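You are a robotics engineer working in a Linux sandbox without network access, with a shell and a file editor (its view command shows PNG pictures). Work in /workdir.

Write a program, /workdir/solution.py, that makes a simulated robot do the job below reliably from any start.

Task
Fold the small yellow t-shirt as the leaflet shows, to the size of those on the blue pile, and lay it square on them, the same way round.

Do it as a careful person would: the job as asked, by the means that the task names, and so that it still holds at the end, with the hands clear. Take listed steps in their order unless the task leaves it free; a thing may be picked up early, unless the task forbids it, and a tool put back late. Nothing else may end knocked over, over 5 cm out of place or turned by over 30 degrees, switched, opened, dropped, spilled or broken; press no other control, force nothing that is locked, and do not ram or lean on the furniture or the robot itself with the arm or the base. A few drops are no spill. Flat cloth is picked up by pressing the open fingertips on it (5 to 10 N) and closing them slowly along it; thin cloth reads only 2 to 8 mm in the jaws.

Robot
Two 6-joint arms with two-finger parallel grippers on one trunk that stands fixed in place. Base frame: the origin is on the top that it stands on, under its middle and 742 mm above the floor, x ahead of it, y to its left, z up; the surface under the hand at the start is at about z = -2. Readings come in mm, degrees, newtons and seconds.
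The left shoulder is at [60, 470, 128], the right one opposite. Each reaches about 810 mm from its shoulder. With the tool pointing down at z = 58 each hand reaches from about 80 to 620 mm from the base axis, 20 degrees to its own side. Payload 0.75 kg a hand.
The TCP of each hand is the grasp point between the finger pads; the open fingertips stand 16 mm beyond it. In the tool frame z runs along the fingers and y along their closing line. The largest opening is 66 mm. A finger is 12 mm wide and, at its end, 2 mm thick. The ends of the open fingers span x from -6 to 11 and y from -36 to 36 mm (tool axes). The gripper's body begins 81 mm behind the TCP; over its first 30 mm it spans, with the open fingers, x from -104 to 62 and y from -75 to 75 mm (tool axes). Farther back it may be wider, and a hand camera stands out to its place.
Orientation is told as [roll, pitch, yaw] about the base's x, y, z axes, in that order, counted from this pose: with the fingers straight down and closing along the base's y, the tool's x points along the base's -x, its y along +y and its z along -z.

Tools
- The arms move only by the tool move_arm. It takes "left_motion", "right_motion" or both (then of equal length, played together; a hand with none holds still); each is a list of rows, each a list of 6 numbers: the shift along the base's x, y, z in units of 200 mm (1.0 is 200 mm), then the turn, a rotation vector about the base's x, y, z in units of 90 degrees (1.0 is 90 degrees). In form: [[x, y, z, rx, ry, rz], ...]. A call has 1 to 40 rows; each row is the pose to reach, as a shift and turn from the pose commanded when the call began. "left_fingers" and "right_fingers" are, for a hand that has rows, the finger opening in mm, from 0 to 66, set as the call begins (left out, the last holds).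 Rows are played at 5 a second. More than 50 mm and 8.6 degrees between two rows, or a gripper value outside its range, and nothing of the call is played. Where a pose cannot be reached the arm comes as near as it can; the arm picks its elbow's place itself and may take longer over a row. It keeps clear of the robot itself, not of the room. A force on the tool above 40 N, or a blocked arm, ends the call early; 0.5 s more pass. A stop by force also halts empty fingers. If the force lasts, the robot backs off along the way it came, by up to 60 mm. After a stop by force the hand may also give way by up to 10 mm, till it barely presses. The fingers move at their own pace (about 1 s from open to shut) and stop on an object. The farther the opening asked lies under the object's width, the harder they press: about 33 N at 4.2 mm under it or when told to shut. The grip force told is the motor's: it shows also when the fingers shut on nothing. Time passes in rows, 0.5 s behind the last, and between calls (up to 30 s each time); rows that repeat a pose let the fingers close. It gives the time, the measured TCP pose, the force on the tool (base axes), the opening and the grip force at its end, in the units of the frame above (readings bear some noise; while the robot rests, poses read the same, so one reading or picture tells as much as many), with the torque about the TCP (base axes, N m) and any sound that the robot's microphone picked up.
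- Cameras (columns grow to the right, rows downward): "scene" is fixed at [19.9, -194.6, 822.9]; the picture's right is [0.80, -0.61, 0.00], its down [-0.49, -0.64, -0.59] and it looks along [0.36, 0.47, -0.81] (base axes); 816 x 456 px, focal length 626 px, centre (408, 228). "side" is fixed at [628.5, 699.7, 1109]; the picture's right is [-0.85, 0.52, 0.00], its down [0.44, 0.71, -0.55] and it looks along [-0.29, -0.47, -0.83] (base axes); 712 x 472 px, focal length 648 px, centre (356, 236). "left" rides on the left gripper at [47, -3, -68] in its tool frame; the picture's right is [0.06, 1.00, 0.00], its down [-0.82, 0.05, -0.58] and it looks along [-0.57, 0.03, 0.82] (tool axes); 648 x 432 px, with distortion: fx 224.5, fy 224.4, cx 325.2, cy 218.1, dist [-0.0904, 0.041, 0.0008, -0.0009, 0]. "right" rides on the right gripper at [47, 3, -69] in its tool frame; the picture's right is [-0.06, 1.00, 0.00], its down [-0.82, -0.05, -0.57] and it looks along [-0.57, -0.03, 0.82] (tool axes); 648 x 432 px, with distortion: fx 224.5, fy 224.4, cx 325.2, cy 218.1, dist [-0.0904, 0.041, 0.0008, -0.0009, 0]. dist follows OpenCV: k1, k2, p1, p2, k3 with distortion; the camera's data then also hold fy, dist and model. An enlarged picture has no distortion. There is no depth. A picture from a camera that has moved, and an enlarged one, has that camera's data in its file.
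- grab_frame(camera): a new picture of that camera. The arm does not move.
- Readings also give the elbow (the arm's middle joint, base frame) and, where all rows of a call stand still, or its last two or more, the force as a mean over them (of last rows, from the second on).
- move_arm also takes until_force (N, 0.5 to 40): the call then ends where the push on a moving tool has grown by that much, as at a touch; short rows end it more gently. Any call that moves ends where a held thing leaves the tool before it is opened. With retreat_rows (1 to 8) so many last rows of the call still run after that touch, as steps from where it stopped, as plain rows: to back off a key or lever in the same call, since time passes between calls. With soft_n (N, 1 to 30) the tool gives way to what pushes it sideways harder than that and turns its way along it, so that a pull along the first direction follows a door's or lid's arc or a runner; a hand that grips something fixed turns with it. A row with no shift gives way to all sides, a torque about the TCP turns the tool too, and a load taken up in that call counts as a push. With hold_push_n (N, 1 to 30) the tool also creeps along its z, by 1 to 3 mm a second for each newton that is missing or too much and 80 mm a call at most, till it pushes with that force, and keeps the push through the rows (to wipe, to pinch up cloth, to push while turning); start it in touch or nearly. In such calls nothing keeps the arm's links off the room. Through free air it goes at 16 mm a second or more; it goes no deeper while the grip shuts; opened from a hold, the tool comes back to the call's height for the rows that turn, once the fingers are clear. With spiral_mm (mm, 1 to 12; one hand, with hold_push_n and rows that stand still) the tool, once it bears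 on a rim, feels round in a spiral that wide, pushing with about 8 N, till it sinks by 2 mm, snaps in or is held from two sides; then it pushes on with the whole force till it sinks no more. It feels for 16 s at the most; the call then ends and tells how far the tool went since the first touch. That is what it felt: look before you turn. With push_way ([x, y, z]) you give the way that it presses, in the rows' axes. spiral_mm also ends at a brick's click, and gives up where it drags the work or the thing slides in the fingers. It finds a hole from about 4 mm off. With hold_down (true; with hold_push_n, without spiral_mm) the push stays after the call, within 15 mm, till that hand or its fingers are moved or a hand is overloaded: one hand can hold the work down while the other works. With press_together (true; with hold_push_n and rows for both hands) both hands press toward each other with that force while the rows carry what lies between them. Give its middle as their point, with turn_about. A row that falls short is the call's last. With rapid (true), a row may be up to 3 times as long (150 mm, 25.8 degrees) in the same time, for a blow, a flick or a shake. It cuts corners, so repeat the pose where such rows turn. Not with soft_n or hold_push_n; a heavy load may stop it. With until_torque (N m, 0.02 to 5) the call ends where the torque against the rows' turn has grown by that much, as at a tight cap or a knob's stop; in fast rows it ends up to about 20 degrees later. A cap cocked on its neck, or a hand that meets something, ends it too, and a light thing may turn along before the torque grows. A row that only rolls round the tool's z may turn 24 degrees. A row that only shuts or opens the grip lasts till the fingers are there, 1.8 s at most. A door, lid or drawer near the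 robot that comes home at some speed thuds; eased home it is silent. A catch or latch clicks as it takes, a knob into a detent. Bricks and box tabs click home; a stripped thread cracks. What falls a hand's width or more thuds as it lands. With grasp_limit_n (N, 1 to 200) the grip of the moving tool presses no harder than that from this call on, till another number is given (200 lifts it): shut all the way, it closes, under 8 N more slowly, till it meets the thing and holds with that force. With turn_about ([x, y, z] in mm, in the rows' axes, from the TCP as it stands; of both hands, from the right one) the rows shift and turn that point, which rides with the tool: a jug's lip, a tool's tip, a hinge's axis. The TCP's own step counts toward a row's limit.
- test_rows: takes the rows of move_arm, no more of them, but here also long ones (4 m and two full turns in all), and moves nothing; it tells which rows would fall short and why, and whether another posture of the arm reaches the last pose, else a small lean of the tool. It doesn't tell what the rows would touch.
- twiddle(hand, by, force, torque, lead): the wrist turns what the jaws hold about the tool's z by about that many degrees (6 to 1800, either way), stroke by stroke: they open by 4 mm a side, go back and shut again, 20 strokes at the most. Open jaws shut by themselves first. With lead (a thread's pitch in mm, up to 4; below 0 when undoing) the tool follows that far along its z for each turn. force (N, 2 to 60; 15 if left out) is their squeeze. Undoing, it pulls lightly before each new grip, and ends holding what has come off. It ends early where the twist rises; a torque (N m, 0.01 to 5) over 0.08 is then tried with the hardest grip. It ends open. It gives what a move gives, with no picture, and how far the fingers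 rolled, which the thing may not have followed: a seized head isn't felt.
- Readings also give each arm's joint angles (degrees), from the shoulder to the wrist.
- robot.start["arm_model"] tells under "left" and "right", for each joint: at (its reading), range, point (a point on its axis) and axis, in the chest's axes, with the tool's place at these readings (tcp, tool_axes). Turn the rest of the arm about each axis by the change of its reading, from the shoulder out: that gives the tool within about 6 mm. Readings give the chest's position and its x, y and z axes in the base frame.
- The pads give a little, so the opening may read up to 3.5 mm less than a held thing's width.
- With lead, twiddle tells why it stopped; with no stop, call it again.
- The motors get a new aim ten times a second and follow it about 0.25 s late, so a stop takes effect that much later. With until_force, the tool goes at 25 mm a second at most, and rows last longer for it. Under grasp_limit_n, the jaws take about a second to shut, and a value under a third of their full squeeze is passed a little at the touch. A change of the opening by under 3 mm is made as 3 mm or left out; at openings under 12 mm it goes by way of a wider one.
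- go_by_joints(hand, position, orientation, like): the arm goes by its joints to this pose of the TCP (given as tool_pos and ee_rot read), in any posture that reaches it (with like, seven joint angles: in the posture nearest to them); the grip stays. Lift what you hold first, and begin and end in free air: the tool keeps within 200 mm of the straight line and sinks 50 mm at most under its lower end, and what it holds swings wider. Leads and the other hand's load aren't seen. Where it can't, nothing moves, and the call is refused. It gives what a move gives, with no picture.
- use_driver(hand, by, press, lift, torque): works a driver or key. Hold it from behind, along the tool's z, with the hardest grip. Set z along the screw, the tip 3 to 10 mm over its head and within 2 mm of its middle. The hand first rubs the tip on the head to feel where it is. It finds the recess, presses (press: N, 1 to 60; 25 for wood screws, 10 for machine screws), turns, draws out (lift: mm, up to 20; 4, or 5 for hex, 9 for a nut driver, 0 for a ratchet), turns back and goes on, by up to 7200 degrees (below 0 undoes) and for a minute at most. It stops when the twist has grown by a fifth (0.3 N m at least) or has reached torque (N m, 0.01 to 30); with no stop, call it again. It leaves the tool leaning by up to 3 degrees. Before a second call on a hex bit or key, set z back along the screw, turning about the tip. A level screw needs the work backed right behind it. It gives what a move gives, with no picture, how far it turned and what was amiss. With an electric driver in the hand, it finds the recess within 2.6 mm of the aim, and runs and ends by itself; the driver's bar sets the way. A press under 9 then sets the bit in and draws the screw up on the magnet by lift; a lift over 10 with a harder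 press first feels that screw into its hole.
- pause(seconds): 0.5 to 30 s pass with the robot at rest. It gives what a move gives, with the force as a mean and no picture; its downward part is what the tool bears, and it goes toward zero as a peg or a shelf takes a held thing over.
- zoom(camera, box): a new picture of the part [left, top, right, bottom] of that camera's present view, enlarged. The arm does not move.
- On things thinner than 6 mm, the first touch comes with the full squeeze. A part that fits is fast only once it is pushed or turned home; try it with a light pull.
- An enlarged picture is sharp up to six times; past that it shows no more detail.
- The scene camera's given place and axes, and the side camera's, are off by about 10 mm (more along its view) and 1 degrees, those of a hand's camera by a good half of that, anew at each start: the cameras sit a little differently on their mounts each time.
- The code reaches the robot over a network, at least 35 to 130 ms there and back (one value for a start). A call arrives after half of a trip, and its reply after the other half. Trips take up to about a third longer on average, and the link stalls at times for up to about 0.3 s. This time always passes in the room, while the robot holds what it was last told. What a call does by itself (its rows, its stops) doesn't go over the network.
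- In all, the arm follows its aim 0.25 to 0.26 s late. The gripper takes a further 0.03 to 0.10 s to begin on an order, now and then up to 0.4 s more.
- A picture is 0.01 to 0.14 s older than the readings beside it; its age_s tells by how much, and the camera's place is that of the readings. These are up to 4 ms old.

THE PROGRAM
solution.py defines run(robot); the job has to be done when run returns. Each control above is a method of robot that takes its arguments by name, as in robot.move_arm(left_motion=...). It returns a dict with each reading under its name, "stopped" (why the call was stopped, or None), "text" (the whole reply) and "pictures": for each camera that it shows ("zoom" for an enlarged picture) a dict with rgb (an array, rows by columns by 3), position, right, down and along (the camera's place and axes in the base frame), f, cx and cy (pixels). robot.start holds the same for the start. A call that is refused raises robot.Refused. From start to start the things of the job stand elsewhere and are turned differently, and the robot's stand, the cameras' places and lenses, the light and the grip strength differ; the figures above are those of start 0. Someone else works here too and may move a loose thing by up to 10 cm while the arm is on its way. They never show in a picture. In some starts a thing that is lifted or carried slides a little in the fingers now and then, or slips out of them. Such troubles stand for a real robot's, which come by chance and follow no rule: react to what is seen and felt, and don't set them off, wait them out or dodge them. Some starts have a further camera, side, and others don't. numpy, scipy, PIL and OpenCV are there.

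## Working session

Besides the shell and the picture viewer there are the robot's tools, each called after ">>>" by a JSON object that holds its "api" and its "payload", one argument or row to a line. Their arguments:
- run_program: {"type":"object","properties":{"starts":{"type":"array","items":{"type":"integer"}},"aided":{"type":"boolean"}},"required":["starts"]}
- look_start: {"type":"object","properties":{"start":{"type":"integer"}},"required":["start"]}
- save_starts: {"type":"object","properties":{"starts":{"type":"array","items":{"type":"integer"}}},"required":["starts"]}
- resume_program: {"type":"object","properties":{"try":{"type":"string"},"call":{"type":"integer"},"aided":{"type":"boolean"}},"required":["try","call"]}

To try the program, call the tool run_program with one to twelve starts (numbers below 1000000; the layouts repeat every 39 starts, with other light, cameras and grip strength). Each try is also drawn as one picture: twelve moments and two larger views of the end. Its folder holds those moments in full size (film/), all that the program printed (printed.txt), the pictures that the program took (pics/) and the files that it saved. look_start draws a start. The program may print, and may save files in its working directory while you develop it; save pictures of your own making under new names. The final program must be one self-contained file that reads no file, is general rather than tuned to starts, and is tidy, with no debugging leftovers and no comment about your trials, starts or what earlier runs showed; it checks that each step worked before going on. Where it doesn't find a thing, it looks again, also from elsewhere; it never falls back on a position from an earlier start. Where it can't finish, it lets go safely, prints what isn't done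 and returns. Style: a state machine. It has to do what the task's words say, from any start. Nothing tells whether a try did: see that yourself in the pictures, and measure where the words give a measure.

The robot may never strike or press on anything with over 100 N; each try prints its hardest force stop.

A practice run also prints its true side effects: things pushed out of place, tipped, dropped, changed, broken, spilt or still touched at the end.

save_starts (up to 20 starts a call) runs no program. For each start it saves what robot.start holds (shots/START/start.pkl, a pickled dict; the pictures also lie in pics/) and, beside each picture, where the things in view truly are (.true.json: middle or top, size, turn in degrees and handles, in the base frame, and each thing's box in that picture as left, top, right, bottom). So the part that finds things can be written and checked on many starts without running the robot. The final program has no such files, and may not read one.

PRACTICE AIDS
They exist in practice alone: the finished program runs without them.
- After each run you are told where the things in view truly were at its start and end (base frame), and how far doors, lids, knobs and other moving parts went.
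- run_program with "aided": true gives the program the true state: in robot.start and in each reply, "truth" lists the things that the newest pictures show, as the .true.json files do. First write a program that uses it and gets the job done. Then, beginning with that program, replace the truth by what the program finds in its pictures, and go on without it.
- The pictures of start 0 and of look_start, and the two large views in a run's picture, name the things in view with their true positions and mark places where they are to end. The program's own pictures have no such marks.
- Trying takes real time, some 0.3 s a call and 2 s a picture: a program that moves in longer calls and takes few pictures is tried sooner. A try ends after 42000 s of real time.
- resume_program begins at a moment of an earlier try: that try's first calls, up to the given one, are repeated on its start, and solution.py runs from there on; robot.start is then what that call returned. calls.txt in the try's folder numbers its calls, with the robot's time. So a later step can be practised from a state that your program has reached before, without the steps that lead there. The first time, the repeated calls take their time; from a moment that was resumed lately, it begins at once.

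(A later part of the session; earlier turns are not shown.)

```bash
cd /workdir && cat src/40_calib.py src/50_arms.py
```

```text
# ---------------------------------------------------------------- calibration

ERROR_SPREAD = np.r_[np.array([1.5, 0.7, 0.8, 4, 2, 3, 0.5, 0.5, 0.5]) * DEG, 5, 5, 8]
FINGER_CORNERS = np.array([[7.5, -33.0, 0.0], [7.5, 33.0, 0.0]])


def finger_mask(views):
    """The fingers are what stays dark in all pictures of one hand."""
    bright = np.sort([view.rgb.max(2) for view in views], 0)[-2]
    dark = bright < 0.58 * np.median(bright[:150])
    dark[:120] = False
    return grown(grown(dark, -1), 1)


def finger_corners(mask, view):
    """Pixels of the fingertips' near inner corners."""
    point, axes = view.mount
    middle = -point @ axes
    split = view.matrix[0, 2] + view.matrix[0, 0] * middle[0] / middle[2]
    corners = []
    for sign in (-1, 1):
        score = np.where(sign * (columns - split) > 0, rows + 0.6 * sign * columns, np.inf)
        best = score < score.min() + 0.7
        corners.append([columns[best].mean() - 0.8 * sign, rows[best].mean() - 0.8])
    return np.array(corners)


def features(view):
    """Keypoints' rays and descriptors, from the plain picture and from its view from above."""
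    sift = cv2.SIFT_create(1200, contrastThreshold=0.008)
    grid = Grid((-150, -500), (520, 500), 1.5)
    grey = cv2.cvtColor(view.rgb, cv2.COLOR_RGB2GRAY)
    clear = grown(view.clear, -8)
    flat, flat_clear = view.from_above(grid, 25.0, grey, clear)
    found = []
    for image, mask in ((grey, clear), (flat, grown(flat_clear > 0.99, -4))):
        points, descriptors = sift.detectAndCompute(image, mask.astype(np.uint8))
        if len(points) < 2:
            found.append(None)
            continue
        pixels = np.array([point.pt for point in points]) - 0.25
        if image is flat:
            pixels = view.project(at_height(grid.place(pixels), 25.0))
        found.append((view.local_rays(pixels), descriptors))
    return found


def match_views(views):
    """Arrays (first view, second view, ray in the first, ray in the second) of like keypoints."""
    found = [features(view) for view in views]
    matcher, matches = cv2.BFMatcher(), []
    for i, j in itertools.combinations(range(len(views)), 2):
        if norm(views[i].position - views[j].position) < 40:
            continue
        for one, two in zip(found[i], found[j]):
            if one is None or two is None:
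                continue
            pairs = [(a.queryIdx, a.trainIdx) for a, b in matcher.knnMatch(one[1], two[1], 2)
                     if a.distance < 0.72 * b.distance]
            if len(pairs) < 5:
                continue
            first, second = np.transpose(pairs)
            a, b = one[0][first], two[0][second]
            miss, _, depth = meet(views[i].position, a @ views[i].axes.T,
                                  views[j].position, b @ views[j].axes.T)
            good = np.flatnonzero((abs(miss) < 0.15) & (depth > 80) & (depth < 2500))
            matches += [(i, j, a[k], b[k]) for k in good[::1 + len(good) // 40]]
    return [np.array(column) for column in zip(*matches)]


def meet(origin_a, a, origin_b, b):
    """For pairs of rays: the angle by which they miss, where they meet, and how far off that is."""
    across, base = np.cross(a, b), origin_b - origin_a
    off_a, off_b = np.cross(base, a), np.cross(base, b)
    size = (across ** 2).sum(-1) + 1e-9
    far_a, far_b = (off_b * across).sum(-1) / size, (off_a * across).sum(-1) / size
    miss = (base * across).sum(-1) / np.sqrt((off_a ** 2 + off_b ** 2).sum(-1))
    point = (origin_a + far_a[:, None] * a + origin_b + far_b[:, None] * b) / 2
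    return miss, point, np.minimum(far_a, far_b)


def calibrate(views, fingers):
    """Finds the joints' offsets and the cameras' mounts that make all pictures agree.

    Returns the errors for each hand, and the points in space that the pictures agree on.
    """
    matches = match_views(views)
    if not matches:
        return None, np.zeros((0, 3))
    first, second, ray_a, ray_b = matches
    own = {hand: [k for k, view in enumerate(views) if view.hand == hand] for hand in HANDS}
    joints = np.array([view.joints for view in views])
    mount_point, mount_axes = (np.array([view.mount[k] for view in views]) for k in (0, 1))
    sample = {hand: views[own[hand][-1]] for hand in HANDS}
    tip_rays = {hand: view.local_rays(finger_corners(fingers[hand], view))
                for hand, view in sample.items()}

    def evaluate(x):
        position, axes, tips = np.zeros((len(views), 3)), np.zeros((len(views), 3, 3)), []
        for hand, errors in zip(HANDS, x.reshape(2, -1) * ERROR_SPREAD):
            k, twist = own[hand], turn(errors[6:9])
            point, tool = forward(hand, joints[k] + errors[:6])
            position[k] = point + np.einsum("nij,nj->ni", tool, mount_point[k] + errors[9:])
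            axes[k] = tool @ twist @ mount_axes[k]
            seen = unit(FINGER_CORNERS - sample[hand].mount[0] - errors[9:])
            tips.append(seen @ twist @ sample[hand].mount[1] - tip_rays[hand])
        a, b = np.einsum("nij,nj->ni", axes[first], ray_a), np.einsum("nij,nj->ni", axes[second], ray_b)
        miss, points, _ = meet(position[first], a, position[second], b)
        return miss, np.ravel(tips), points, norm(a - b)

    def residuals(x, scale):
        miss, tips = evaluate(x)[:2]
        return np.r_[0.5 * np.sign(miss) * np.sqrt(np.log1p((miss / scale) ** 2)), tips / 0.003, x]

    x = np.zeros(2 * len(ERROR_SPREAD))
    for scale in (0.04, 0.012, 0.005, 0.0025):
        x = least_squares(residuals, x, args=(scale,), max_nfev=20).x
    miss, _, points, spread = evaluate(x)
    errors = dict(zip(HANDS, x.reshape(2, -1) * ERROR_SPREAD))
    return errors, points[(abs(miss) < 0.003) & (spread > 0.15)]


# ---------------------------------------------------------------- moving the arms

class Trouble(Exception):
    """A step did not go as planned."""


def in_rows(paths, step, swing):
    """Poses along the hands' joint paths of equal length, no farther apart than step and swing."""
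    rows = {hand: [] for hand in paths}
    for k in range(1, max(map(len, paths.values()))):
        for count in itertools.count(2):
            parts = {hand: forward(hand, np.linspace(path[k - 1], path[k], count))
                     for hand, path in paths.items()}
            if all(norm(np.diff(points, axis=0)).max() <= step
                   and norm(turn_between(axes[:-1], axes[1:])).max() <= swing
                   for points, axes in parts.values()):
                break
        for hand, (points, axes) in parts.items():
            rows[hand] += zip(points[1:], axes[1:])
    return rows


class Arms:
    """Moves the hands to true poses, allowing for the offsets of the joints' readings."""

    def __init__(self, robot):
        self.robot, self.reply = robot, robot.start
        self.errors = {hand: np.zeros(len(ERROR_SPREAD)) for hand in HANDS}
        self.command = {hand: read_pose(self.reply, hand) for hand in HANDS}

    def joints(self, hand):
        return inverse(hand, *self.command[hand]) + self.errors[hand][:6]

    def aim(self, hand):
        return forward(hand, self.joints(hand))

    def pose(self, hand):
        return forward(hand, inverse(hand, *read_pose(self.reply, hand)) + self.errors[hand][:6])

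    def force(self, hand):
        return np.array(self.reply[hand + "_ft_force"])

    def opening(self, hand):
        return self.reply[hand + "_gripper_width"]

    def play(self, paths, fingers=None, step=45.0, **options):
        """Plays a list of poses for each hand named; returns None, or why it ended early."""
        rapid = step > 48
        paths = {hand: np.array([self.joints(hand)] + [inverse(hand, *pose) for pose in path])
                 - self.errors[hand][:6] for hand, path in paths.items()}
        rows = in_rows(paths, step, (20 if rapid else 8.3) * DEG)
        if rapid:
            options["rapid"] = True
        for hand in rows:
            width = fingers.get(hand) if isinstance(fingers, dict) else fingers
            if width is not None:
                options[hand + "_fingers"] = float(width)
        for begin in range(0, max(map(len, rows.values())), 40):
            for hand, path in rows.items():
                point, axes = self.command[hand]
                options[hand + "_motion"] = [
                    np.r_[(p - point - TCP_TO_TIP * (a - axes)[:, 2]) / 200,
                          turn_between(axes, a) / (90 * DEG)].tolist()
                    for p, a in path[begin:begin + 40]]
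            self.reply = self.robot.move_arm(**options)
            fault = self.reply["stopped"] or next(
                (line for line in self.reply["text"].splitlines() if "out of reach" in line), None)
            for hand, path in rows.items():
                self.command[hand] = read_pose(self.reply, hand) if fault else path[:begin + 40][-1]
            if fault:
                return fault
        return None

    def view(self, hand):
        view = View(hand, self.robot.grab_frame(camera=hand)["pictures"][hand], self.reply)
        view.correct(self.errors[hand])
        return view
```

```bash
cd /workdir && cat exp/common.py exp/e2.py exp/devtail.py fake.py dev.py tr.py mont.py
```

```text
def feasible(h,p,R):
    q=inverse(h,p,R); return bool(np.all((q>JOINT_LOW+[0,0,.1,0,0,0])&(q<JOINT_HIGH-.04)))
def az(h,p): return bearing(np.asarray(p)[:2]-SHOULDER[h][:2])
def auto(h,p,yaw=None,lean=0):
    p=np.array(p,float); a=az(h,p); yaw=a if yaw is None else yaw
    for l in np.arange(lean,125,2)*DEG:
        R=tool_axes(yaw,l*heading(a))
        if feasible(h,p,R): return p,R
    raise Trouble(f'no pose {h} {p}')
def level(h,p,yaw0):
    p=np.array(p,float)
    for yaw in np.linspace(yaw0,az(h,p),10):
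      for l in np.arange(0,36,2)*DEG:
        R=tool_axes(yaw,l*heading(yaw))
        if feasible(h,p,R) and feasible(h,p+70*UP,R): return R
    raise Trouble(f'no level pose {h} {p}')
def line(a,b,n): return [np.array(a,float)+(np.array(b,float)-a)*k/n for k in range(1,n+1)]
def near_yaw(h,p,closing):
    y=bearing(closing)-np.pi/2; a=az(h,p); return a+(y-a+np.pi/2)%np.pi-np.pi/2
def yellow(v):
    a=np.float32(cv2.GaussianBlur(v.rgb,(0,0),.7))+4; a/=v.white
    r,g,b=a[...,0],a[...,1],a[...,2]
    return (b<.62*np.minimum(r,g*1.15))&(r>.12)
CAL=[([230,250,380],0,0,0),([290,230,330],70,10,0),([180,250,330],-60,5,0),([220,170,280],-110,10,0),([200,200,300],0,18,-90),([170,190,280],110,10,0),([170,270,200],30,25,0),([230,190,300],0,-12,0)]
class X:
    def __init__(s,robot):
        s.r=robot; s.A=A=Arms(robot); V=[]
        for p,roll,lean,da in CAL:
            T={}
            for h in HANDS:
                q=np.array(p)*[1,SIDE[h],1]; a=az(h,q); T[h]=[(q,tool_axes(a+roll*DEG*SIDE[h],lean*DEG*heading(a-da*DEG*SIDE[h])))]
            s.go(T,OPEN,step=80); V+=[A.view(h) for h in HANDS]
        s.F={h:finger_mask([v for v in V if v.hand==h]) for h in HANDS}
        for v in V: v.clear=~grown(s.F[v.hand],3)
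        A.errors,pts=calibrate(V,s.F); note([A.errors[h]/np.r_[[DEG]*9,1,1,1] for h in HANDS])
        s.white={h:np.median(np.concatenate([v.rgb[:170].reshape(-1,3)[v.rgb[:170].min(2).ravel()>np.percentile(v.rgb[:170].min(2),60)] for v in V if v.hand==h]),0) for h in HANDS}
        s.z={}
        keep('cal',(A.errors,s.white,s.F,pts))
    def go(s,paths,f=None,**kw):
        e=s.A.play(paths,f,**kw)
        if e and 'until_force' not in kw: raise Trouble(e)
        return e
    def touch(s,P):
        R={h:level(h,at_height(p,0),az(h,p)) for h,p in P.items()}
        s.go({h:[(at_height(p,100),R[h]),(at_height(p,25),R[h])] for h,p in P.items()},step=70)
        s.go({h:[(at_height(p,-17),R[h])] for h,p in P.items()},step=12)
        for h in P: s.z[h]=s.A.pose(h)[0][2]
        note('table',s.z); s.zt=np.mean(list(s.z.values()))
        s.go({h:[(at_height(p,120),R[h])] for h,p in P.items()},step=70)
    def view(s,h):
        v=s.A.view(h); v.white=s.white[h]; return v
    def snap(s,*c):
        for k in c or ('scene','side'): s.r.grab_frame(camera=k)
        return s.r.shirt()
    def pinch(s,G,w=OPEN,depth=7,hover=70,dz=0,**kw):
        Y={h:near_yaw(h,p,c) for h,(p,c) in G.items()}; R={h:level(h,at_height(p,0),Y[h]) for h,(p,c) in G.items()}
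        s.go({h:[(at_height(p,s.z[h]+z+dz),R[h]) for z in(hover,40)] for h,(p,c) in G.items()},w,step=80)
        E={h:(s.A.aim(h)[0]-s.A.pose(h)[0])*[1,1,0] for h in G}
        s.go({h:[(at_height(p,s.z[h]+z+dz)+E[h],R[h]) for z in(12,-depth*norm(p[:2]-SHOULDER[h][:2])/330)] for h,(p,c) in G.items()})
        s.go({h:[s.A.aim(h)] for h in G},0,**kw)
        return Y

GR=Grid((-50,-350),(470,450),1.5)
def run(robot):
    x=X(robot); A=x.A; k=START//39; rng=np.random.default_rng(START)
    x.touch({'left':np.array([330.,330]),'right':np.array([360.,-230])})
    t=x.snap('scene'); c=np.array(t['centre'][:2])+rng.uniform(-45,45,2)
    def lookpose(h,p): 
        a=az(h,p); return auto(h,at_height(p[:2]-60*heading(a),230),a,5)
    def tail(h,d,exp):
        v=x.view(h); m,im=v.from_above(GR,x.zt+3,yellow(v),v.rgb); m=(m>.5)&(GR.xy[...,0]<455)&(norm(GR.xy-exp)<230); m=largest_part(grown(grown(m,-1),1))
        P=GR.xy[m]; tip=P[np.argmax(P@d)]; inw=unit(P[norm(P-tip)<45].mean(0)-tip); g=tip+inw*22
        im=im[...,::-1].copy(); cv2.circle(im,np.int32(GR.pixel(g)),4,(0,0,255),-1); cv2.imwrite(f'o{robot.n:03d}.jpg',im[::-1,::-1]); robot.shirt(); note('tail',tip,inw)
        return g,(normal(inw) if k%2 else inw)
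    def lift(h,xy,z,n=8):
        p=A.aim(h)[0]; q=inverse(h,*A.aim(h)); L=[at_height(p,70)]+line(at_height(p,70),at_height(xy,z),n)
        return [auto(h,p,az(h,p)-q[5]*(1-i/n)) for i,p in enumerate(L)]
    def lay(h,xy,d,z0,z1,run):
        return [auto(h,p) for p in line(at_height(xy,z0),at_height(xy+d*run,z1),int((z0-z1)/30))]
    W=(66,66,45)[k%3]
    x.pinch({'right':(c,heading(az('right',c)+np.pi/2))},hover=75,dz=22,w=50)
    a=np.array([270.,110]); d=np.array([0,-1.])
    x.go({'right':lift('right',a,480)},step=70); x.snap()
    P=lay('right',a,d,480,170,230); x.go({'right':P,'left':[lookpose('left',a)]*len(P)},step=50)
    x.pinch({'left':tail('left',-d,a+60*d)},w=W)
    x.go({'right':[A.aim('right')]},OPEN)
    a=np.array([240.,20]); d=np.array([0,1.])
    P=lift('left',a,610); x.go({'left':P,'right':[auto('right',[250,-250,250])]*len(P)},step=70); x.snap()
    x.go({'left':lay('left',a,d,610,330,230)},step=50); x.go({'right':[lookpose('right',a+50*d)]},step=70)
    x.pinch({'right':tail('right',-d,a+60*d)},w=W)
    def both(xc,half,z,n):
        return {h:[auto(h,p,az(h,p)-inverse(h,*A.aim(h))[5]*(1-(i+1)/n),lean=40*(i+1)/n) for i,p in enumerate(line(A.aim(h)[0],[xc,60+SIDE[h]*half,z],n))] for h in HANDS}
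    def stretch(xc,half,top,z):
        while half<top:
            half+=12; x.go(both(xc,half,z,1)); f=(A.force('right')-A.force('left'))[1]/2; note('gap',norm(A.pose('left')[0]-A.pose('right')[0]),'pull',f)
            if f>5.5: break
        return half
    x.go(both(330,210,430,8),step=70); half=stretch(330,210,290,430); t=x.snap()
    own=np.array(t['own_corners']); D={h:norm(own-A.pose(h)[0]) for h in HANDS}; note(D)
    free=min(HANDS,key=lambda h:D[h][:2].min()); hold=OTHER[free]
    x.go(both(130,half-15,120,9),step=50); x.snap()
    x.go({free:[A.aim(free)]},OPEN); a=np.array([290.,60+SIDE[free]*60])
    x.go({free:[auto(free,A.aim(free)[0]+100*UP),lookpose(free,a)]},step=70)
    x.pinch({free:tail(free,np.array([1.,0]),a)},w=W)
    x.go(both(400,160,450,9),step=70); half=stretch(400,160,260,450); t=x.snap()
    x.go(both(90,half-12,70,12),step=50); x.snap()
    x.go({h:[A.aim(h)] for h in HANDS},OPEN)
    x.go({h:[auto(h,A.aim(h)[0]+100*UP,lean=30),auto(h,[250,60+SIDE[h]*170,400],-SIDE[h]*np.pi/2)] for h in HANDS},step=80)
    x.snap('left','right','scene','side')

# ======== development only
import pickle as _pk, time as _tm, os as _os, sys as _sys, traceback as _tb
np.set_printoptions(precision=1,suppress=True,linewidth=220)
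START=int(_os.getcwd().split('start')[-1].split('_')[0]) if 'start' in _os.getcwd() else 0
_LOG=[]
def note(*a):
    with open('notes.txt','a') as f: print(*a,file=f)
def keep(name,obj): _pk.dump(obj,open(name+'.pkl','wb'))
class Proxy:
    def __init__(s,r): s.r=r; s.start=r.start; s.Refused=r.Refused; s.t0=_tm.time(); s.truth=r.start.get('truth',[]); s.n=0
    def __getattr__(s,name):
        def call(**kw):
            o=getattr(s.r,name)(**kw); s.n+=1
            pics=o.get('pictures') or {}
            for c,p in pics.items(): cv2.imwrite(f'c{s.n:03d}_{c}.png',np.ascontiguousarray(p['rgb'][...,::-1]),[cv2.IMWRITE_PNG_COMPRESSION,1])
            _LOG.append((name,kw,{**o,'pictures':{c:{k:v for k,v in p.items() if k!='rgb'} for c,p in pics.items()}}))
            if o.get('truth'): s.truth=o['truth']
            if name=='move_arm':
                hs=[h for h in HANDS if h+'_motion' in kw]
                note(f"#{s.n} {o['time']:.1f}s/{_tm.time()-s.t0:.0f} rows {len(kw[hs[0]+'_motion'])}",*[f"{h[0]}:{read_pose(o,h)[0].round().astype(int)} F{np.array(o[h+'_ft_force'])} w{o[h+'_gripper_width']}/{o[h+'_finger_force']:.0f}" for h in hs],o['stopped'] or '')
                for l in o['text'].split('\n'):
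                    if not any(k in l for k in('left_','right_','chest','time:','joints allow')): note('   !!',l)
            elif pics: note(f'#{s.n} pic',*pics)
            return o
        return call
    def shirt(s):
        for t in s.truth:
            if 'yellow' in t['name']:
                note('  truth own',np.int_(t['own_corners']).tolist(),'neck',t['neck'],'open',t['lies_open'],'top',t['top_z'],{k:v for k,v in t.items() if k not in('own_corners','neck','lies_open','top_z','name','centre','corners','box')}); return t
_run=run
def run(robot):
    p=Proxy(robot)
    try: _run(p)
    except Exception: note(_tb.format_exc()); print(_tb.format_exc()[-300:])
    finally: keep('log',_LOG)
# kinematic dry run of solution.py: catches plain bugs before a slow try
import sys,os,pickle,glob,numpy as np
sys.path.insert(0,'/workdir'); from geo import loadpic; from tr import truth
from scipy.spatial.transform import Rotation as Rot
s=int(sys.argv[1]); os.makedirs(f'/tmp/f_start{s}',exist_ok=True)
st=pickle.load(open(f'shots/{s%39}/start.pkl','rb')); st['truth']=truth(s%39)
PICS={c:loadpic(f'runs/004_start1/pics/00{i}_{c}.png') for i,c in((3,'left'),(4,'right'),(5,'scene'))}; PICS['side']=PICS['scene']
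src=open('solution.py').read(); os.chdir(f'/tmp/f_start{s}'); open('notes.txt','w')
G={}; exec(compile(src,'/workdir/solution.py','exec'),G)
G['calibrate']=lambda V,F:({h:np.zeros(12) for h in F},np.zeros((0,3)))
class R:
    class Refused(Exception): pass
    start=st; o=dict(st,pictures={})
    def move_arm(s,**kw):
        o=s.o=dict(s.o)
        for h in('left','right'):
            if h+'_motion' in kw:
                p0=np.array(o[h+'_tool_pos']); r0=Rot.from_euler('xyz',o[h+'_ee_rot'],degrees=True)
                for r in np.array(kw[h+'_motion']):
                    o[h+'_tool_pos']=list(p0+200*r[:3]); o[h+'_ee_rot']=list((Rot.from_rotvec(r[3:]*np.pi/2)*r0).as_euler('xyz',degrees=True))
                    q=G['inverse'](h,*G['read_pose'](o,h))
                    if np.any(q<G['JOINT_LOW']-.04)|np.any(q>G['JOINT_HIGH']+.04): print('limit',o['time'],h,np.degrees(q).round())
                n=len(kw[h+'_motion'])
                if h+'_fingers' in kw: o[h+'_gripper_width']=max(3,kw[h+'_fingers'])
        o['time']+=.2*n+.6; return o
    def grab_frame(s,camera):
        p=dict(PICS[camera])
        if camera in('left','right'):
            a,A=G['read_pose'](st,camera); b,B=G['read_pose'](s.o,camera); q=st['pictures'][camera]
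            p['position']=b+B@A.T@(q['position']-a)
            for k in('right','down','along'): p[k]=B@A.T@q[k]
        return dict(pictures={camera:p},truth=st['truth'])
G['run'](R())
import glob,pickle,json,sys,time
for _f in sorted(glob.glob('/workdir/src/[0-9]*.py')): exec(compile(open(_f).read(),_f,'exec'))
from geo import loadpic
from mont import mont
np.set_printoptions(precision=1,suppress=True,linewidth=220)
def oldviews(run):
    L=pickle.load(open(run+'/log.pkl','rb')); fs=sorted(f for f in glob.glob(run+'/pics/*.png') if '/000' not in f); V=[];k=0
    for l in L:
        if l[0]=='move': o=l[1]
        elif l[0]=='pic':
            k+=1
            if l[1] in HANDS: V.append(View(l[1],loadpic(fs[k-1]),o))
    return V
import json,glob,pickle,numpy as np
def truth(s):
    th={}
    for f in sorted(glob.glob(f'shots/{s}/pics/*.true.json')):
        for t in json.load(open(f))['things']:
            th[(t['name'],tuple(t['centre']))]=t
    return list(th.values())
if __name__=='__main__':
  for s in range(40):
    th=truth(s); d=pickle.load(open(f'shots/{s}/start.pkl','rb'))
    print(s,list(d['pictures']),'L',d['left_tool_pos'],d['left_ee_rot'][2],'R',d['right_tool_pos'],d['right_ee_rot'][2],'cam',d['pictures']['scene']['position'])
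    for t in sorted(th,key=lambda t:(t['name'],t['centre'][2])):
        if 'yellow' in t['name']: print('   Y',np.int_(t['centre']),np.int_(t['own_corners']).tolist(),np.int_(t['neck']),t['top_z'],t['lies_open'])
        else: print('   ',t['name'][:8],np.int_(t['centre']),t['yaw'],np.int_(t['size']) if s<2 else '',end='')
import cv2,numpy as np,sys
def mont(ims,cols,w=400,labels=None):
    out=[]
    h=max(int(i.shape[0]*w/i.shape[1]) for i in ims)
    for k,i in enumerate(ims):
        j=cv2.resize(i,(w,int(i.shape[0]*w/i.shape[1])),interpolation=cv2.INTER_AREA)
        if j.ndim==2: j=cv2.cvtColor(j,cv2.COLOR_GRAY2BGR)
        c=np.zeros((h,w,3),np.uint8); c[:j.shape[0]]=j
        if labels: cv2.putText(c,str(labels[k]),(4,16),0,0.5,(0,0,255),2)
        out.append(c)
    while len(out)%cols: out.append(out[0]*0)
    return np.vstack([np.hstack(out[i:i+cols]) for i in range(0,len(out),cols)])
if __name__=='__main__':
    o,cols,w=sys.argv[1],int(sys.argv[2]),int(sys.argv[3])
    fs=sys.argv[4:]
    cv2.imwrite(o,mont([cv2.imread(f) for f in fs],cols,w,[f[-28:] for f in fs]))
```

View /workdir/start0/pics/000_side.png

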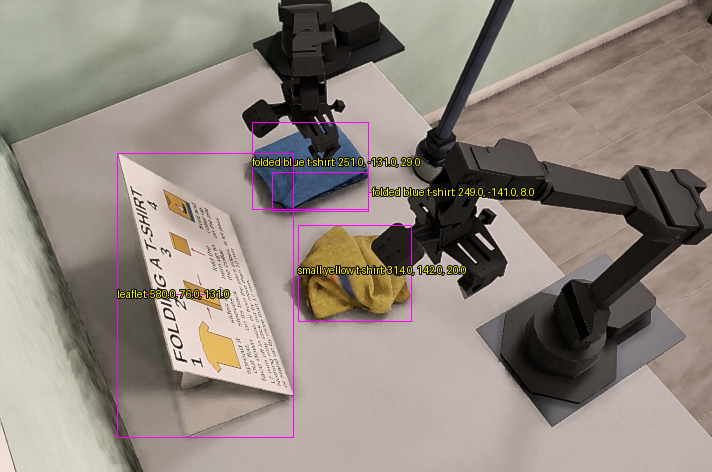

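```bash
cd /workdir && ls runs v | head -100; python3 tr.py | head -130; cat runs/005_start235/notes.txt
```

```text
runs:
003_start0
004_start0
004_start1
004_start12
004_start13
004_start2
004_start5
004_start6
004_start8
005_start1
005_start118
005_start157
005_start196
005_start235
005_start274
005_start313
005_start352
005_start391
005_start40
005_start430
005_start79

v:
a.jpg
a.png
b.jpg
b.png
0 ['scene', 'right', 'left', 'side'] L [290.9, 388.5, 355.7] 0.0 R [290.0, -7.1, 223.2] 0.1 cam [  19.9 -194.6  822.9]
    folded b [ 249 -141    8] -95.0 [189 229  21]    folded b [ 251 -131   29] -92.0 [189 229  21]    leaflet [580  76 131] -99.0 [420 193 265]   Y [314 142  20] [[269, 109, 1], [317, 149, 0], [359, 88, -1], [247, 245, -1]] [351 186   0] 63.0 0.22
1 ['scene', 'right', 'left', 'side'] L [363.0, 208.5, 221.4] -0.1 R [340.3, -97.8, 221.1] -0.1 cam [-226.9 -372.7  611.1]
    folded b [ 106 -257    5] -89.0 [189 229  21]    folded b [ 107 -246   26] -86.0 [189 229  21]    leaflet [564 -31 127] -97.0 [420 193 265]   Y [271  56  17] [[223, 28, -2], [275, 63, -4], [311, -2, -4], [215, 166, -4]] [313  96  -3] 60.0 0.22
2 ['scene', 'right', 'left', 'side'] L [396.1, 469.2, 259.1] 0.0 R [296.9, -435.5, 265.3] 0.0 cam [ 360.2 -523.7  924.4]
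    folded b [215 220   6] 80.0     folded b [212 209  27] 82.0    Y [ 124 -120   18] [[179, -112, -1], [119, -124, -2], [110, -51, -3], [135, -243, -2]] [  71 -141   -2] 61.0 0.22
3 ['scene', 'right', 'left', 'side'] L [352.8, 395.7, 327.2] 0.0 R [289.3, -19.2, 221.7] 0.1 cam [-109.5 -116.1  789.7]
    folded b [ 319 -136    6] -79.0     folded b [ 317 -132   27] -76.0     leaflet [554 215 129] -97.0    Y [255 102  18] [[204, 79, -1], [259, 108, -2], [288, 40, -3], [211, 217, -3]] [301 137  -2] 61.0 0.22
4 ['scene', 'right', 'left', 'side'] L [342.5, 240.7, 220.9] 0.0 R [286.7, -39.1, 218.8] 0.1 cam [-338.1 -350.5 1015.9]
    folded b [ 125 -213    3] -85.0     folded b [ 123 -211   24] -83.0     leaflet [492   9 126] -102.0    Y [246  32  15] [[191, 19, -4], [251, 37, -5], [265, -36, -6], [226, 153, -5]] [298  57  -5] 58.0 0.22
5 ['scene', 'right', 'left', 'side'] L [395.7, 347.5, 248.5] 0.0 R [348.8, -62.2, 223.4] 0.1 cam [-123.2 -256.2  770.4]
    folded b [ -10 -217    7] -105.0     folded b [  -6 -202   28] -102.0     leaflet [495 136 130] -103.0    Y [162  88  19] [[106, 91, 0], [168, 91, -1], [162, 18, -2], [176, 210, -1]] [219  98  -1] 62.0 0.22
6 ['scene', 'right', 'left', 'side'] L [317.9, 272.8, 307.5] 0.0 R [289.5, -18.3, 224.8] 0.1 cam [-403.2 -491.9 1408.1]
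    folded b [ 261 -248   10] -100.0     folded b [ 263 -234   31] -97.0     leaflet [611  92 132] -101.0    Y [264  90  21] [[218, 59, 3], [267, 97, 1], [307, 35, 1], [201, 196, 1]] [303 133   1] 64.0 0.22
7 ['scene', 'right', 'left', 'side'] L [278.8, 219.8, 314.7] 0.1 R [290.1, 2.2, 217.4] 0.1 cam [-392.9 -556.   900.3]
    folded b [  92 -193    3] -79.0     folded b [  89 -189   24] -77.0     leaflet [447  73 125] -103.0    Y [195  42  14] [[152, 7, -5], [197, 49, -6], [242, -10, -6], [124, 143, -6]] [230  88  -6] 57.0 0.22
8 ['scene', 'right', 'left', 'side'] L [320.0, 417.1, 298.3] 0.0 R [395.5, -469.9, 203.9] -0.1 cam [156.8 554.5 892.1]
    folded b [ 283 -122    7] -77.0     folded b [ 280 -120   28] -74.0     leaflet [617 196 129] -97.0    Y [208 214  18] [[154, 201, 0], [213, 219, -2], [228, 147, -2], [188, 335, -2]] [260 239  -2] 61.0 0.22
9 ['scene', 'right', 'left', 'side'] L [395.2, 469.4, 240.0] 0.0 R [299.5, -442.7, 246.0] 0.1 cam [ 673.2 -559.9  741.8]
    folded b [191 193   2] 111.0     folded b [193 184  23] 114.0    Y [  87 -149   13] [[140, -133, -5], [82, -154, -7], [63, -83, -7], [115, -269, -7]] [  37 -178   -7] 56.0 0.22
10 ['scene', 'right', 'left', 'side'] L [397.5, 290.2, 225.2] 0.0 R [286.0, -49.6, 271.0] 0.1 cam [-180.9  374.7  812.1]
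    folded b [  38 -226    8] -104.0     folded b [  42 -217   29] -101.0     leaflet [491 193 130] -68.0    Y [186  46  19] [[131, 35, 1], [191, 51, -1], [204, -22, -1], [169, 168, -1]] [238  70   0] 62.0 0.22
11 ['scene', 'right', 'left', 'side'] L [330.8, 126.1, 221.1] -0.1 R [340.0, -100.1, 220.2] 0.0 cam [-34.1 267.3 832.7]
    folded b [ 208 -257    4] -82.0     folded b [ 206 -255   25] -80.0     leaflet [609 -68 127] -74.0    Y [325  40  16] [[272, 23, -3], [330, 45, -4], [350, -26, -5], [296, 160, -4]] [375  69  -4] 59.0 0.22
12 ['scene', 'right', 'left', 'side'] L [333.4, 395.5, 320.9] 0.0 R [351.8, -42.5, 223.8] 0.0 cam [  31.7 -383.1  711.6]
    folded b [ 164 -217    9] -95.0     folded b [ 165 -208   30] -92.0     leaflet [586 135 132] -85.0    Y [225 131  21] [[176, 105, 2], [229, 137, 1], [262, 72, 0], [174, 243, 1]] [269 169   1] 64.0 0.21
13 ['scene', 'right', 'left', 'side'] L [406.9, 419.8, 277.3] -0.1 R [289.9, -8.2, 215.0] 0.1 cam [ 11.6 579.3 861.1]
    folded b [ 248 -203    0] -95.0     folded b [ 250 -193   21] -92.0     leaflet [642  74 123] -85.0    Y [206 150  12] [[157, 123, -7], [209, 156, -8], [243, 90, -9], [153, 261, -8]] [249 188  -8] 55.0 0.22
14 ['scene', 'right', 'left', 'side'] L [336.6, 111.9, 224.6] 0.0 R [366.0, -202.0, 224.9] 0.1 cam [-292.6  291.7  597.1]
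    folded b [ 155 -255    8] -109.0     folded b [ 159 -246   29] -107.0     leaflet [533  58 131] -76.0    Y [214  26  20] [[163, 3, 1], [218, 32, 0], [247, -36, -1], [170, 142, 0]] [260  62   0] 63.0 0.22
15 ['scene', 'right', 'left', 'side'] L [352.0, 380.8, 323.4] 0.0 R [395.1, -470.1, 203.7] -0.3 cam [ 56.8 578.1 891.6]
    folded b [ 261 -184    6] -123.0     folded b [ 268 -182   27] -120.0     leaflet [535 255 129] -90.0    Y [247 179  18] [[199, 151, -1], [250, 186, -2], [286, 121, -3], [191, 289, -2]] [289 219  -2] 61.0 0.22
16 ['scene', 'right', 'left', 'side'] L [396.4, 470.6, 281.4] 0.0 R [256.3, -389.2, 286.1] -0.1 cam [ 537.1 -500.1  826.3]
    folded b [160 227   1] 60.0     folded b [154 226  22] 62.0    Y [ 138 -112   13] [[192, -101, -6], [133, -117, -7], [120, -44, -8], [154, -234, -7]] [  85 -136   -7] 56.0 0.22
17 ['scene', 'right', 'left', 'side'] L [290.2, 6.9, 220.0] -0.1 R [347.5, -393.2, 311.7] 0.1 cam [229.9 324.9 809.1]
    folded b [101 247   5] 88.0     folded b [ 99 237  26] 90.0    Y [ 163 -100   17] [[214, -77, -2], [159, -106, -3], [131, -38, -4], [206, -216, -3]] [ 117 -135   -3] 60.0 0.22
18 ['scene', 'right', 'left', 'side'] L [309.1, 174.5, 266.0] 0.0 R [265.1, -117.4, 276.5] 0.0 cam [-302.   377.7  597.6]
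    folded b [ 122 -232    3] -72.0     folded b [ 120 -227   24] -69.0     leaflet [599  -2 126] -78.0    Y [248  63  15] [[207, 25, -4], [250, 70, -5], [299, 15, -6], [169, 158, -5]] [280 111  -5] 58.0 0.21
19 ['scene', 'right', 'left', 'side'] L [322.0, 148.5, 224.4] 0.0 R [303.9, -181.5, 293.8] 0.1 cam [-78.6 403.8 768. ]
    folded b [ 242 -263    8] -95.0     folded b [ 240 -256   29] -93.0     leaflet [582 -81 131] -90.0    Y [188  23  20] [[147, -14, 1], [190, 30, 0], [238, -26, -1], [112, 120, 0]] [221  71   0] 63.0 0.22
20 ['scene', 'right', 'left', 'side'] L [312.7, 278.5, 293.0] -0.1 R [289.6, -1.8, 224.4] 0.1 cam [-169.3 -311.   692.2]
    folded b [ 149 -252   10] -107.0     folded b [ 153 -246   31] -105.0     leaflet [481 125 132] -103.0    Y [204 125  21] [[151, 110, 2], [209, 131, 1], [228, 59, 1], [177, 246, 1]] [255 154   1] 64.0 0.22
21 ['scene', 'right', 'left', 'side'] L [339.6, 246.2, 270.0] 0.0 R [337.9, -107.9, 242.7] 0.0 cam [-243.2  481.4  591.5]
    folded b [ 260 -257    1] -102.0     folded b [ 263 -245   22] -99.0     leaflet [556 101 123] -86.0    Y [275  84  13] [[224, 62, -6], [279, 90, -8], [307, 21, -8], [233, 200, -8]] [322 118  -7] 56.0 0.22
22 ['scene', 'right', 'left', 'side'] L [321.1, 151.1, 220.6] 0.1 R [320.4, -151.0, 219.2] 0.0 cam [-265.9 -285.4  646.3]
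    folded b [ 166 -244    3] -123.0     folded b [ 173 -243   24] -121.0     leaflet [575 -11 125] -114.0    Y [285 -15  14] [[230, -24, -4], [291, -11, -6], [300, -84, -6], [273, 107, -6]] [339   7  -5] 57.0 0.22
23 ['scene', 'right', 'left', 'side'] L [342.3, 240.6, 251.0] -0.1 R [282.4, -67.0, 222.9] 0.2 cam [-258.5 -298.5  705.9]
    folded b [ 100 -240    7] -111.0     folded b [ 106 -237   28] -109.0     leaflet [446 192 129] -93.0    Y [196  37  18] [[153, 1, 0], [198, 44, -2], [244, -14, -2], [123, 136, -2]] [231  83  -1] 61.0 0.22
24 ['scene', 'right', 'left', 'side'] L [335.0, 378.0, 294.1] 0.0 R [395.3, -469.6, 204.6] -0.2 cam [-92.4 428.5 954.6]
   Y [140 145  21] [[86, 130, 2], [145, 150, 0], [163, 79, 0], [114, 266, 0]] [191 173   1] 64.0 0.22
25 ['scene', 'right', 'left', 'side'] L [349.1, 231.7, 254.7] 0.0 R [288.0, -34.8, 218.9] 0.0 cam [-235.1 -365.5  640.8]
    folded b [  70 -227    3] -72.0     folded b [  67 -225   24] -70.0     leaflet [527  52 126] -100.0    Y [235  50  15] [[181, 35, -4], [240, 55, -5], [258, -17, -6], [210, 170, -5]] [286  77  -5] 58.0 0.22
26 ['scene', 'right', 'left', 'side'] L [327.0, 137.9, 271.4] -0.1 R [278.2, -82.8, 277.3] 0.0 cam [-439.2 -612.7  738.3]
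    folded b [ 163 -213    2] -90.0     folded b [ 162 -206   23] -88.0     leaflet [590  99 125] -92.0    Y [314  30  14] [[263, 6, -5], [318, 36, -6], [348, -31, -7], [267, 144, -6]] [359  66  -6] 57.0 0.22
27 ['scene', 'right', 'left', 'side'] L [290.9, 202.5, 275.3] -0.1 R [341.6, -92.4, 218.2] 0.0 cam [-268.7  485.6  554.9]
    folded b [ 272 -186    2] -83.0     folded b [ 270 -179   23] -80.0     leaflet [517  73 124] -79.0    Y [262  16  13] [[210, -5, -5], [266, 22, -7], [292, -47, -7], [221, 133, -7]] [309  50  -7] 56.0 0.22
28 ['scene', 'right', 'left', 'side'] L [372.4, 191.0, 221.5] -0.1 R [347.1, -71.0, 220.7] 0.1 cam [-439.4 -558.8  766.2]
    folded b [  90 -224    5] -96.0     folded b [  92 -214   26] -94.0     leaflet [572  36 128] -102.0    Y [281 108  17] [[226, 102, -2], [287, 112, -3], [293, 39, -4], [275, 231, -3]] [336 127  -3] 60.0 0.22
29 ['scene', 'right', 'left', 'side'] L [395.0, 469.4, 203.7] -0.3 R [272.9, -368.3, 336.1] 0.0 cam [424.8 503.5 939.8]
    folded b [143 188   0] 85.0     folded b [142 181  21] 88.0    Y [ 160 -112   12] [[213, -95, -7], [155, -117, -8], [135, -46, -9], [190, -231, -8]] [ 110 -141   -8] 55.0 0.22
30 ['scene', 'right', 'left', 'side'] L [325.8, 140.2, 260.1] 0.0 R [327.7, -134.5, 225.7] 0.0 cam [-122.7  235.7  808.4]
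    folded b [ 208 -237   10] -112.0     folded b [ 213 -235   31] -110.0     leaflet [544 -98 132] -67.0    Y [232  65  21] [[184, 36, 3], [235, 72, 1], [272, 8, 1], [174, 174, 1]] [273 106   1] 64.0 0.22
31 ['scene', 'right', 'left', 'side'] L [308.8, 283.2, 314.5] 0.0 R [395.6, -470.7, 203.9] 0.2 cam [-65.5 554.6 707.5]
    folded b [ 169 -165    7] -98.0     folded b [ 171 -151   28] -96.0     leaflet [574  99 129] -97.0    Y [190  87  19] [[142, 60, 0], [194, 93, -2], [228, 28, -2], [137, 198, -2]] [233 126  -1] 62.0 0.22
32 ['scene', 'right', 'left', 'side'] L [315.5, 275.6, 301.3] 0.0 R [289.9, -13.3, 223.8] 0.0 cam [-258.2 -259.4  615. ]
    folded b [ 104 -213    8] -101.0     folded b [ 107 -200   29] -99.0     leaflet [567   0 131] -108.0    Y [190 125  20] [[134, 124, 1], [196, 129, 0], [195, 55, -1], [196, 248, 0]] [246 139   0] 63.0 0.22
33 ['scene', 'right', 'left', 'side'] L [366.5, 202.4, 225.7] 0.0 R [331.8, -124.1, 225.0] 0.0 cam [-185.6  367.   782.5]
    folded b [  47 -249    9] -83.0     folded b [  45 -247   30] -80.0     leaflet [500 145 132] -84.0    Y [248 -10  21] [[193, -22, 2], [253, -6, 1], [267, -78, 0], [229, 111, 1]] [300  14   1] 64.0 0.22
34 ['scene', 'right', 'left', 'side'] L [395.2, 469.7, 203.8] -0.4 R [327.6, -391.5, 340.0] 0.0 cam [ 947.7 -911.4 1359.7]
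    folded b [256 154  10] 89.0     folded b [256 143  31] 92.0    Y [184 -98  22] [[226, -62, 3], [182, -105, 1], [135, -48, 1], [259, -196, 1]] [ 150 -145    2] 65.0 0.22
35 ['scene', 'right', 'left', 'side'] L [294.9, 197.1, 264.7] 0.0 R [328.1, -134.3, 220.9] 0.1 cam [-149.   512.8  613.8]
    folded b [ 216 -242    4] -116.0     folded b [ 222 -237   25] -114.0     leaflet [569 -35 127] -80.0    Y [245  14  16] [[191, 3, -3], [251, 19, -4], [263, -54, -5], [230, 136, -4]] [298  37  -4] 59.0 0.22
36 ['scene', 'right', 'left', 'side'] L [361.5, 211.1, 222.8] 0.0 R [332.1, -123.3, 222.0] 0.0 cam [ -58.6 -241.5  828.1]
    folded b [ 195 -272    5] -96.0     folded b [ 197 -262   26] -93.0     leaflet [585  33 128] -111.0    Y [295  64  17] [[240, 65, -2], [302, 67, -3], [298, -6, -4], [306, 186, -3]] [352  75  -3] 60.0 0.22
37 ['scene', 'right', 'left', 'side'] L [381.6, 256.6, 222.8] -0.2 R [339.3, -100.9, 222.1] -0.1 cam [571.6 370.  803.3]
    folded b [276 261   6] 75.0     folded b [272 250  27] 78.0    Y [172 -42  18] [[227, -35, -1], [166, -46, -3], [159, 27, -3], [179, -165, -3]] [117 -62  -2] 61.0 0.22
38 ['scene', 'right', 'left', 'side'] L [274.1, 225.5, 303.3] 0.0 R [288.5, -26.2, 221.3] 0.1 cam [-112.4 -266.9  735.8]
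    folded b [ 193 -211    6] -65.0     folded b [ 190 -200   27] -63.0     leaflet [507 116 128] -98.0    Y [178 122  18] [[134, 88, -1], [181, 128, -3], [224, 68, -3], [110, 224, -3]] [215 166  -2] 61.0 0.22
39 ['scene', 'right', 'left', 'side'] L [303.0, 392.1, 329.2] 0.0 R [290.1, 0.3, 222.9] 0.1 cam [678.2 664.7 617. ]
    folded b [ 249 -141    8] -95.0     folded b [ 251 -131   29] -92.0     leaflet [580  76 131] -99.0    Y [314 142  20] [[269, 108, 1], [317, 148, 0], [359, 88, -1], [247, 245, -1]] [351 186   0] 63.0 0.22
#1 1.2s/1 rows 3 l:[234 243 376] F[-0.7  0.5 -2.3] w65.9/0 r:[ 234 -246  380] F[1.2 2.  2.8] w65.9/0 
#2 pic left
#3 pic right
#4 3.0s/4 rows 4 l:[292 226 328] F[ 2.  -2.6  2.6] w65.9/0 r:[ 291 -227  331] F[2.  1.5 2. ] w65.9/0 
#5 pic left
#6 pic right
#7 5.6s/8 rows 8 l:[182 246 333] F[ 1.8 -2.3  2.1] w65.9/0 r:[ 182 -247  334] F[1.  2.  1.2] w65.9/0 
#8 pic left
#9 pic right
#10 7.0s/12 rows 3 l:[219 172 288] F[1.6 0.6 1.2] w65.9/0 r:[ 219 -174  289] F[0.4 0.  1.8] w65.9/0 
#11 pic left
#12 pic right
#13 9.2s/15 rows 6 l:[199 202 304] F[ 0.2  2.4 -2. ] w65.9/0 r:[ 199 -202  305] F[-0.7 -2.5 -2.3] w65.9/0 
#14 pic left
#15 pic right
#16 11.4s/21 rows 6 l:[171 187 281] F[ 0.4 -2.9  2.5] w65.9/0 r:[ 171 -188  281] F[0.9 2.5 1.5] w65.9/0 
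#17 pic left
#18 pic right
#19 13.2s/25 rows 4 l:[170 269 205] F[ 0.3 -1.1  1.2] w65.9/0 r:[ 170 -270  207] F[0.3 2.1 1. ] w65.9/0 
#20 pic left
#21 pic right
#22 14.8s/28 rows 3 l:[228 190 304] F[-1.6  2.5 -3.1] w65.9/0 r:[ 229 -191  304] F[-1.8 -2.6 -1.9] w65.9/0 
#23 pic left
#24 pic right
[array([-0.2, -0.1,  0.3, -0. , -2. , -1.6, -0.2, -0. , -0.3,  0.6, -2.8, -4.5]), array([-0.7, -0.2, -0.1,  1.1, -0.6,  4.3,  0.4,  0.3,  0.7,  1.2, -4.2, -0.4])]
#25 21.2s/46 rows 6 l:[326 333  36] F[0.1 0.4 1.4] w65.9/0 r:[ 355 -233   32] F[0.4 0.  1.8] w65.9/0 
#26 22.6s/48 rows 4 l:[326 333  -5] F[-4.4  0.7 20.5] w65.9/0 r:[ 355 -233   -5] F[-5.1 -2.3 20.6] w65.7/0 
table {'left': np.float64(-5.528515778972604), 'right': np.float64(-3.3299334107280174)}
#27 23.8s/49 rows 3 l:[322 335 116] F[ 0.5  0.  -2.2] w65.9/0 r:[ 354 -234  110] F[ 0.1  0.3 -1.2] w65.9/0 
#28 pic scene
  truth own [[223, 28, -2], [275, 63, -4], [311, -2, -4], [215, 166, -4]] neck [313.0, 96.0, -3.0] open 0.22 top 60.0 {}
#29 25.6s/52 rows 5 r:[267  12  63] F[0.6 0.8 0.6] w50.0/0 
#30 26.6s/64 rows 2 r:[268  17  13] F[0.3 1.  3.3] w50.0/0 
#31 28.4s/129 rows 1 r:[266  16   9] F[-1.1 -0.4  4.4] w7.0/22 
#32 30.9s/192 rows 9 r:[273 125 446] F[ 0.1  1.8 -1.7] w6.8/21 
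#33 pic scene
#34 pic side
  truth own [[229, 119, 266], [284, 154, 373], [288, 109, 291], [285, 194, 173]] neck [330.0, 148.0, 291.0] open 0.13 top 482.0 {}
#35 34.6s/283 rows 14 l:[237 171 232] F[-0.5  3.1 -1.8] w65.9/0 r:[ 266 -120  164] F[1.6 2.7 0.3] w6.8/21 
#36 pic left
  truth own [[234, -108, -4], [266, -126, 67], [196, -191, 40], [272, 15, -4]] neck [308.0, -73.0, -4.0] open 0.17 top 185.0 {}
tail [253.  40.] [ 0.1 -1. ]
#37 36.4s/325 rows 5 l:[254  26  41] F[ 0.4 -0.8  1.6] w65.9/0 
#38 37.4s/348 rows 2 l:[257  19   1] F[-0.2  0.4 11.5] w65.7/0 
#39 39.6s/409 rows 1 l:[256  16   1] F[ 0.  -1.1 12.6] w6.3/21 
#40 41.0s/447 rows 1 r:[ 266 -122  162] F[ 2.2  3.5 -0.1] w65.9/0 
#41 43.8s/528 rows 11 l:[246  10 589] F[-0.9  0.9 -2.8] w5.9/20 r:[ 249 -249  251] F[2.  2.5 1.2] w65.9/0 
#42 pic scene
#43 pic side
  truth own [[285, 29, 376], [205, -55, 237], [262, -10, 220], [251, 14, 601]] neck [301.0, -31.0, 401.0] open 0.11 top 623.0 {}
#44 46.5s/585 rows 9 l:[239 250 333] F[ 2.1 -1.8  1.3] w5.9/20 
#45 47.9s/607 rows 4 r:[220   8 231] F[-2.3 -4.8 -1.9] w65.9/0 
#46 pic right
  truth own [[276, 291, 142], [164, 208, -2], [241, 148, -4], [254, 248, 328]] neck [268.0, 199.0, 107.0] open 0.13 top 359.0 {}
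tail [241.  140.5] [-0.1  1. ]
#47 49.5s/627 rows 4 r:[233 158  38] F[0.1 0.7 1.1] w65.9/0 
#48 50.8s/644 rows 2 r:[233 166  -1] F[-3.7 -3.9 17.9] w65.9/0 
#49 53.4s/678 rows 1 r:[232 168   0] F[-0.7  2.3 11. ] w4.0/29 
#50 55.9s/720 rows 9 l:[329 267 425] F[ 1.1 -6.2  2.6] w5.9/21 r:[ 330 -136  416] F[ 0.3  4.  -1.8] w4.0/29 
#51 56.7s/735 rows 1 l:[329 274 424] F[  1.6 -10.2   4. ] w5.9/21 r:[ 329 -145  419] F[ 1.9 11.2  4.1] w4.0/29 
gap 415.06667769597937 pull 10.7
#52 pic scene
#53 pic side
  truth own [[310, 266, 212], [318, -7, 174], [326, -147, 418], [346, 273, 429]] neck [355.0, 67.0, 313.0] open 0.19 top 454.0 {}
{'left': array([216.6, 375.4, 416.8,  13.9]), 'right': array([462.5, 284.6,   6.3, 418.7])}
#54 59.7s/785 rows 10 l:[129 270 126] F[ 1.5 -7.7  0.8] w5.9/20 r:[ 126 -148  121] F[ 0.9  9.6 -0.2] w4.0/29 
#55 pic scene
#56 pic side
  truth own [[166, 256, -4], [182, -11, -3], [125, -147, 121], [143, 264, 133]] neck [148.0, 63.0, 15.0] open 0.25 top 155.0 {}
#57 62.4s/826 rows 1 l:[129 269 126] F[ 0.6 -0.8  1.2] w65.9/0 
#58 64.3s/839 rows 6 l:[250 180 233] F[-2.5  1.4 -1.6] w65.9/0 
#59 pic left
  truth own [[130, 183, -3], [202, -60, -3], [125, -149, 119], [129, 94, 48]] neck [167.0, -46.0, 8.0] open 0.26 top 145.0 {}
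tail [202.  -15.5] [-1.   0.2]
#60 66.0s/849 rows 5 l:[182  -3  43] F[ 0.9 -0.9  0.9] w65.9/0 
#61 67.0s/860 rows 2 l:[181 -10   2] F[ 0.4  1.  19.7] w65.9/0 
#62 69.3s/896 rows 1 l:[177 -13   2] F[-1.4 -2.  17.1] w7.4/16 
#63 72.0s/932 rows 10 l:[392 217 448] F[-3.7 -2.7 -4.9] w6.3/13 r:[392 -93 446] F[-3.4  2.  -3.9] w4.0/29 
#64 72.9s/942 rows 1 l:[396 220 444] F[  2.2 -10.5   2.5] w6.3/12 r:[ 391 -100  447] F[-3.5  5.3 -5.5] w4.0/29 
gap 317.06512948316265 pull 7.9
#65 pic scene
#66 pic side
  truth own [[398, 309, 271], [417, 204, 376], [388, -102, 447], [305, 218, 302]] neck [407.0, 175.0, 453.0] open 0.19 top 485.0 {}
#67 76.5s/983 rows 13 l:[ 90 222  80] F[ 0.6 -5.4  0.6] w4.4/29 r:[  87 -102   79] F[-0.5  7.2  1.4] w4.0/29 
#68 pic scene
#69 pic side
  truth own [[244, 220, 24], [130, 199, 40], [86, -101, 79], [104, 244, -4]] neck [94.0, 172.0, 89.0] open 0.34 top 121.0 {}
#70 78.4s/1003 rows 1 l:[ 89 224  75] F[0.6 0.  1.2] w65.9/0 r:[  86 -104   75] F[0.4 0.8 1. ] w65.7/0 
#71 80.5s/1016 rows 7 l:[245 236 402] F[-2.2  2.7 -4. ] w65.9/0 r:[ 247 -109  402] F[-2.  -3.4 -4.9] w65.7/0 
#72 pic left
#73 pic right
#74 pic scene
#75 pic side
  truth own [[212, 192, 0], [125, 133, 35], [121, -142, 7], [71, 230, -2]] neck [106.0, 47.0, 20.0] open 0.42 top 60.0 {}
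```

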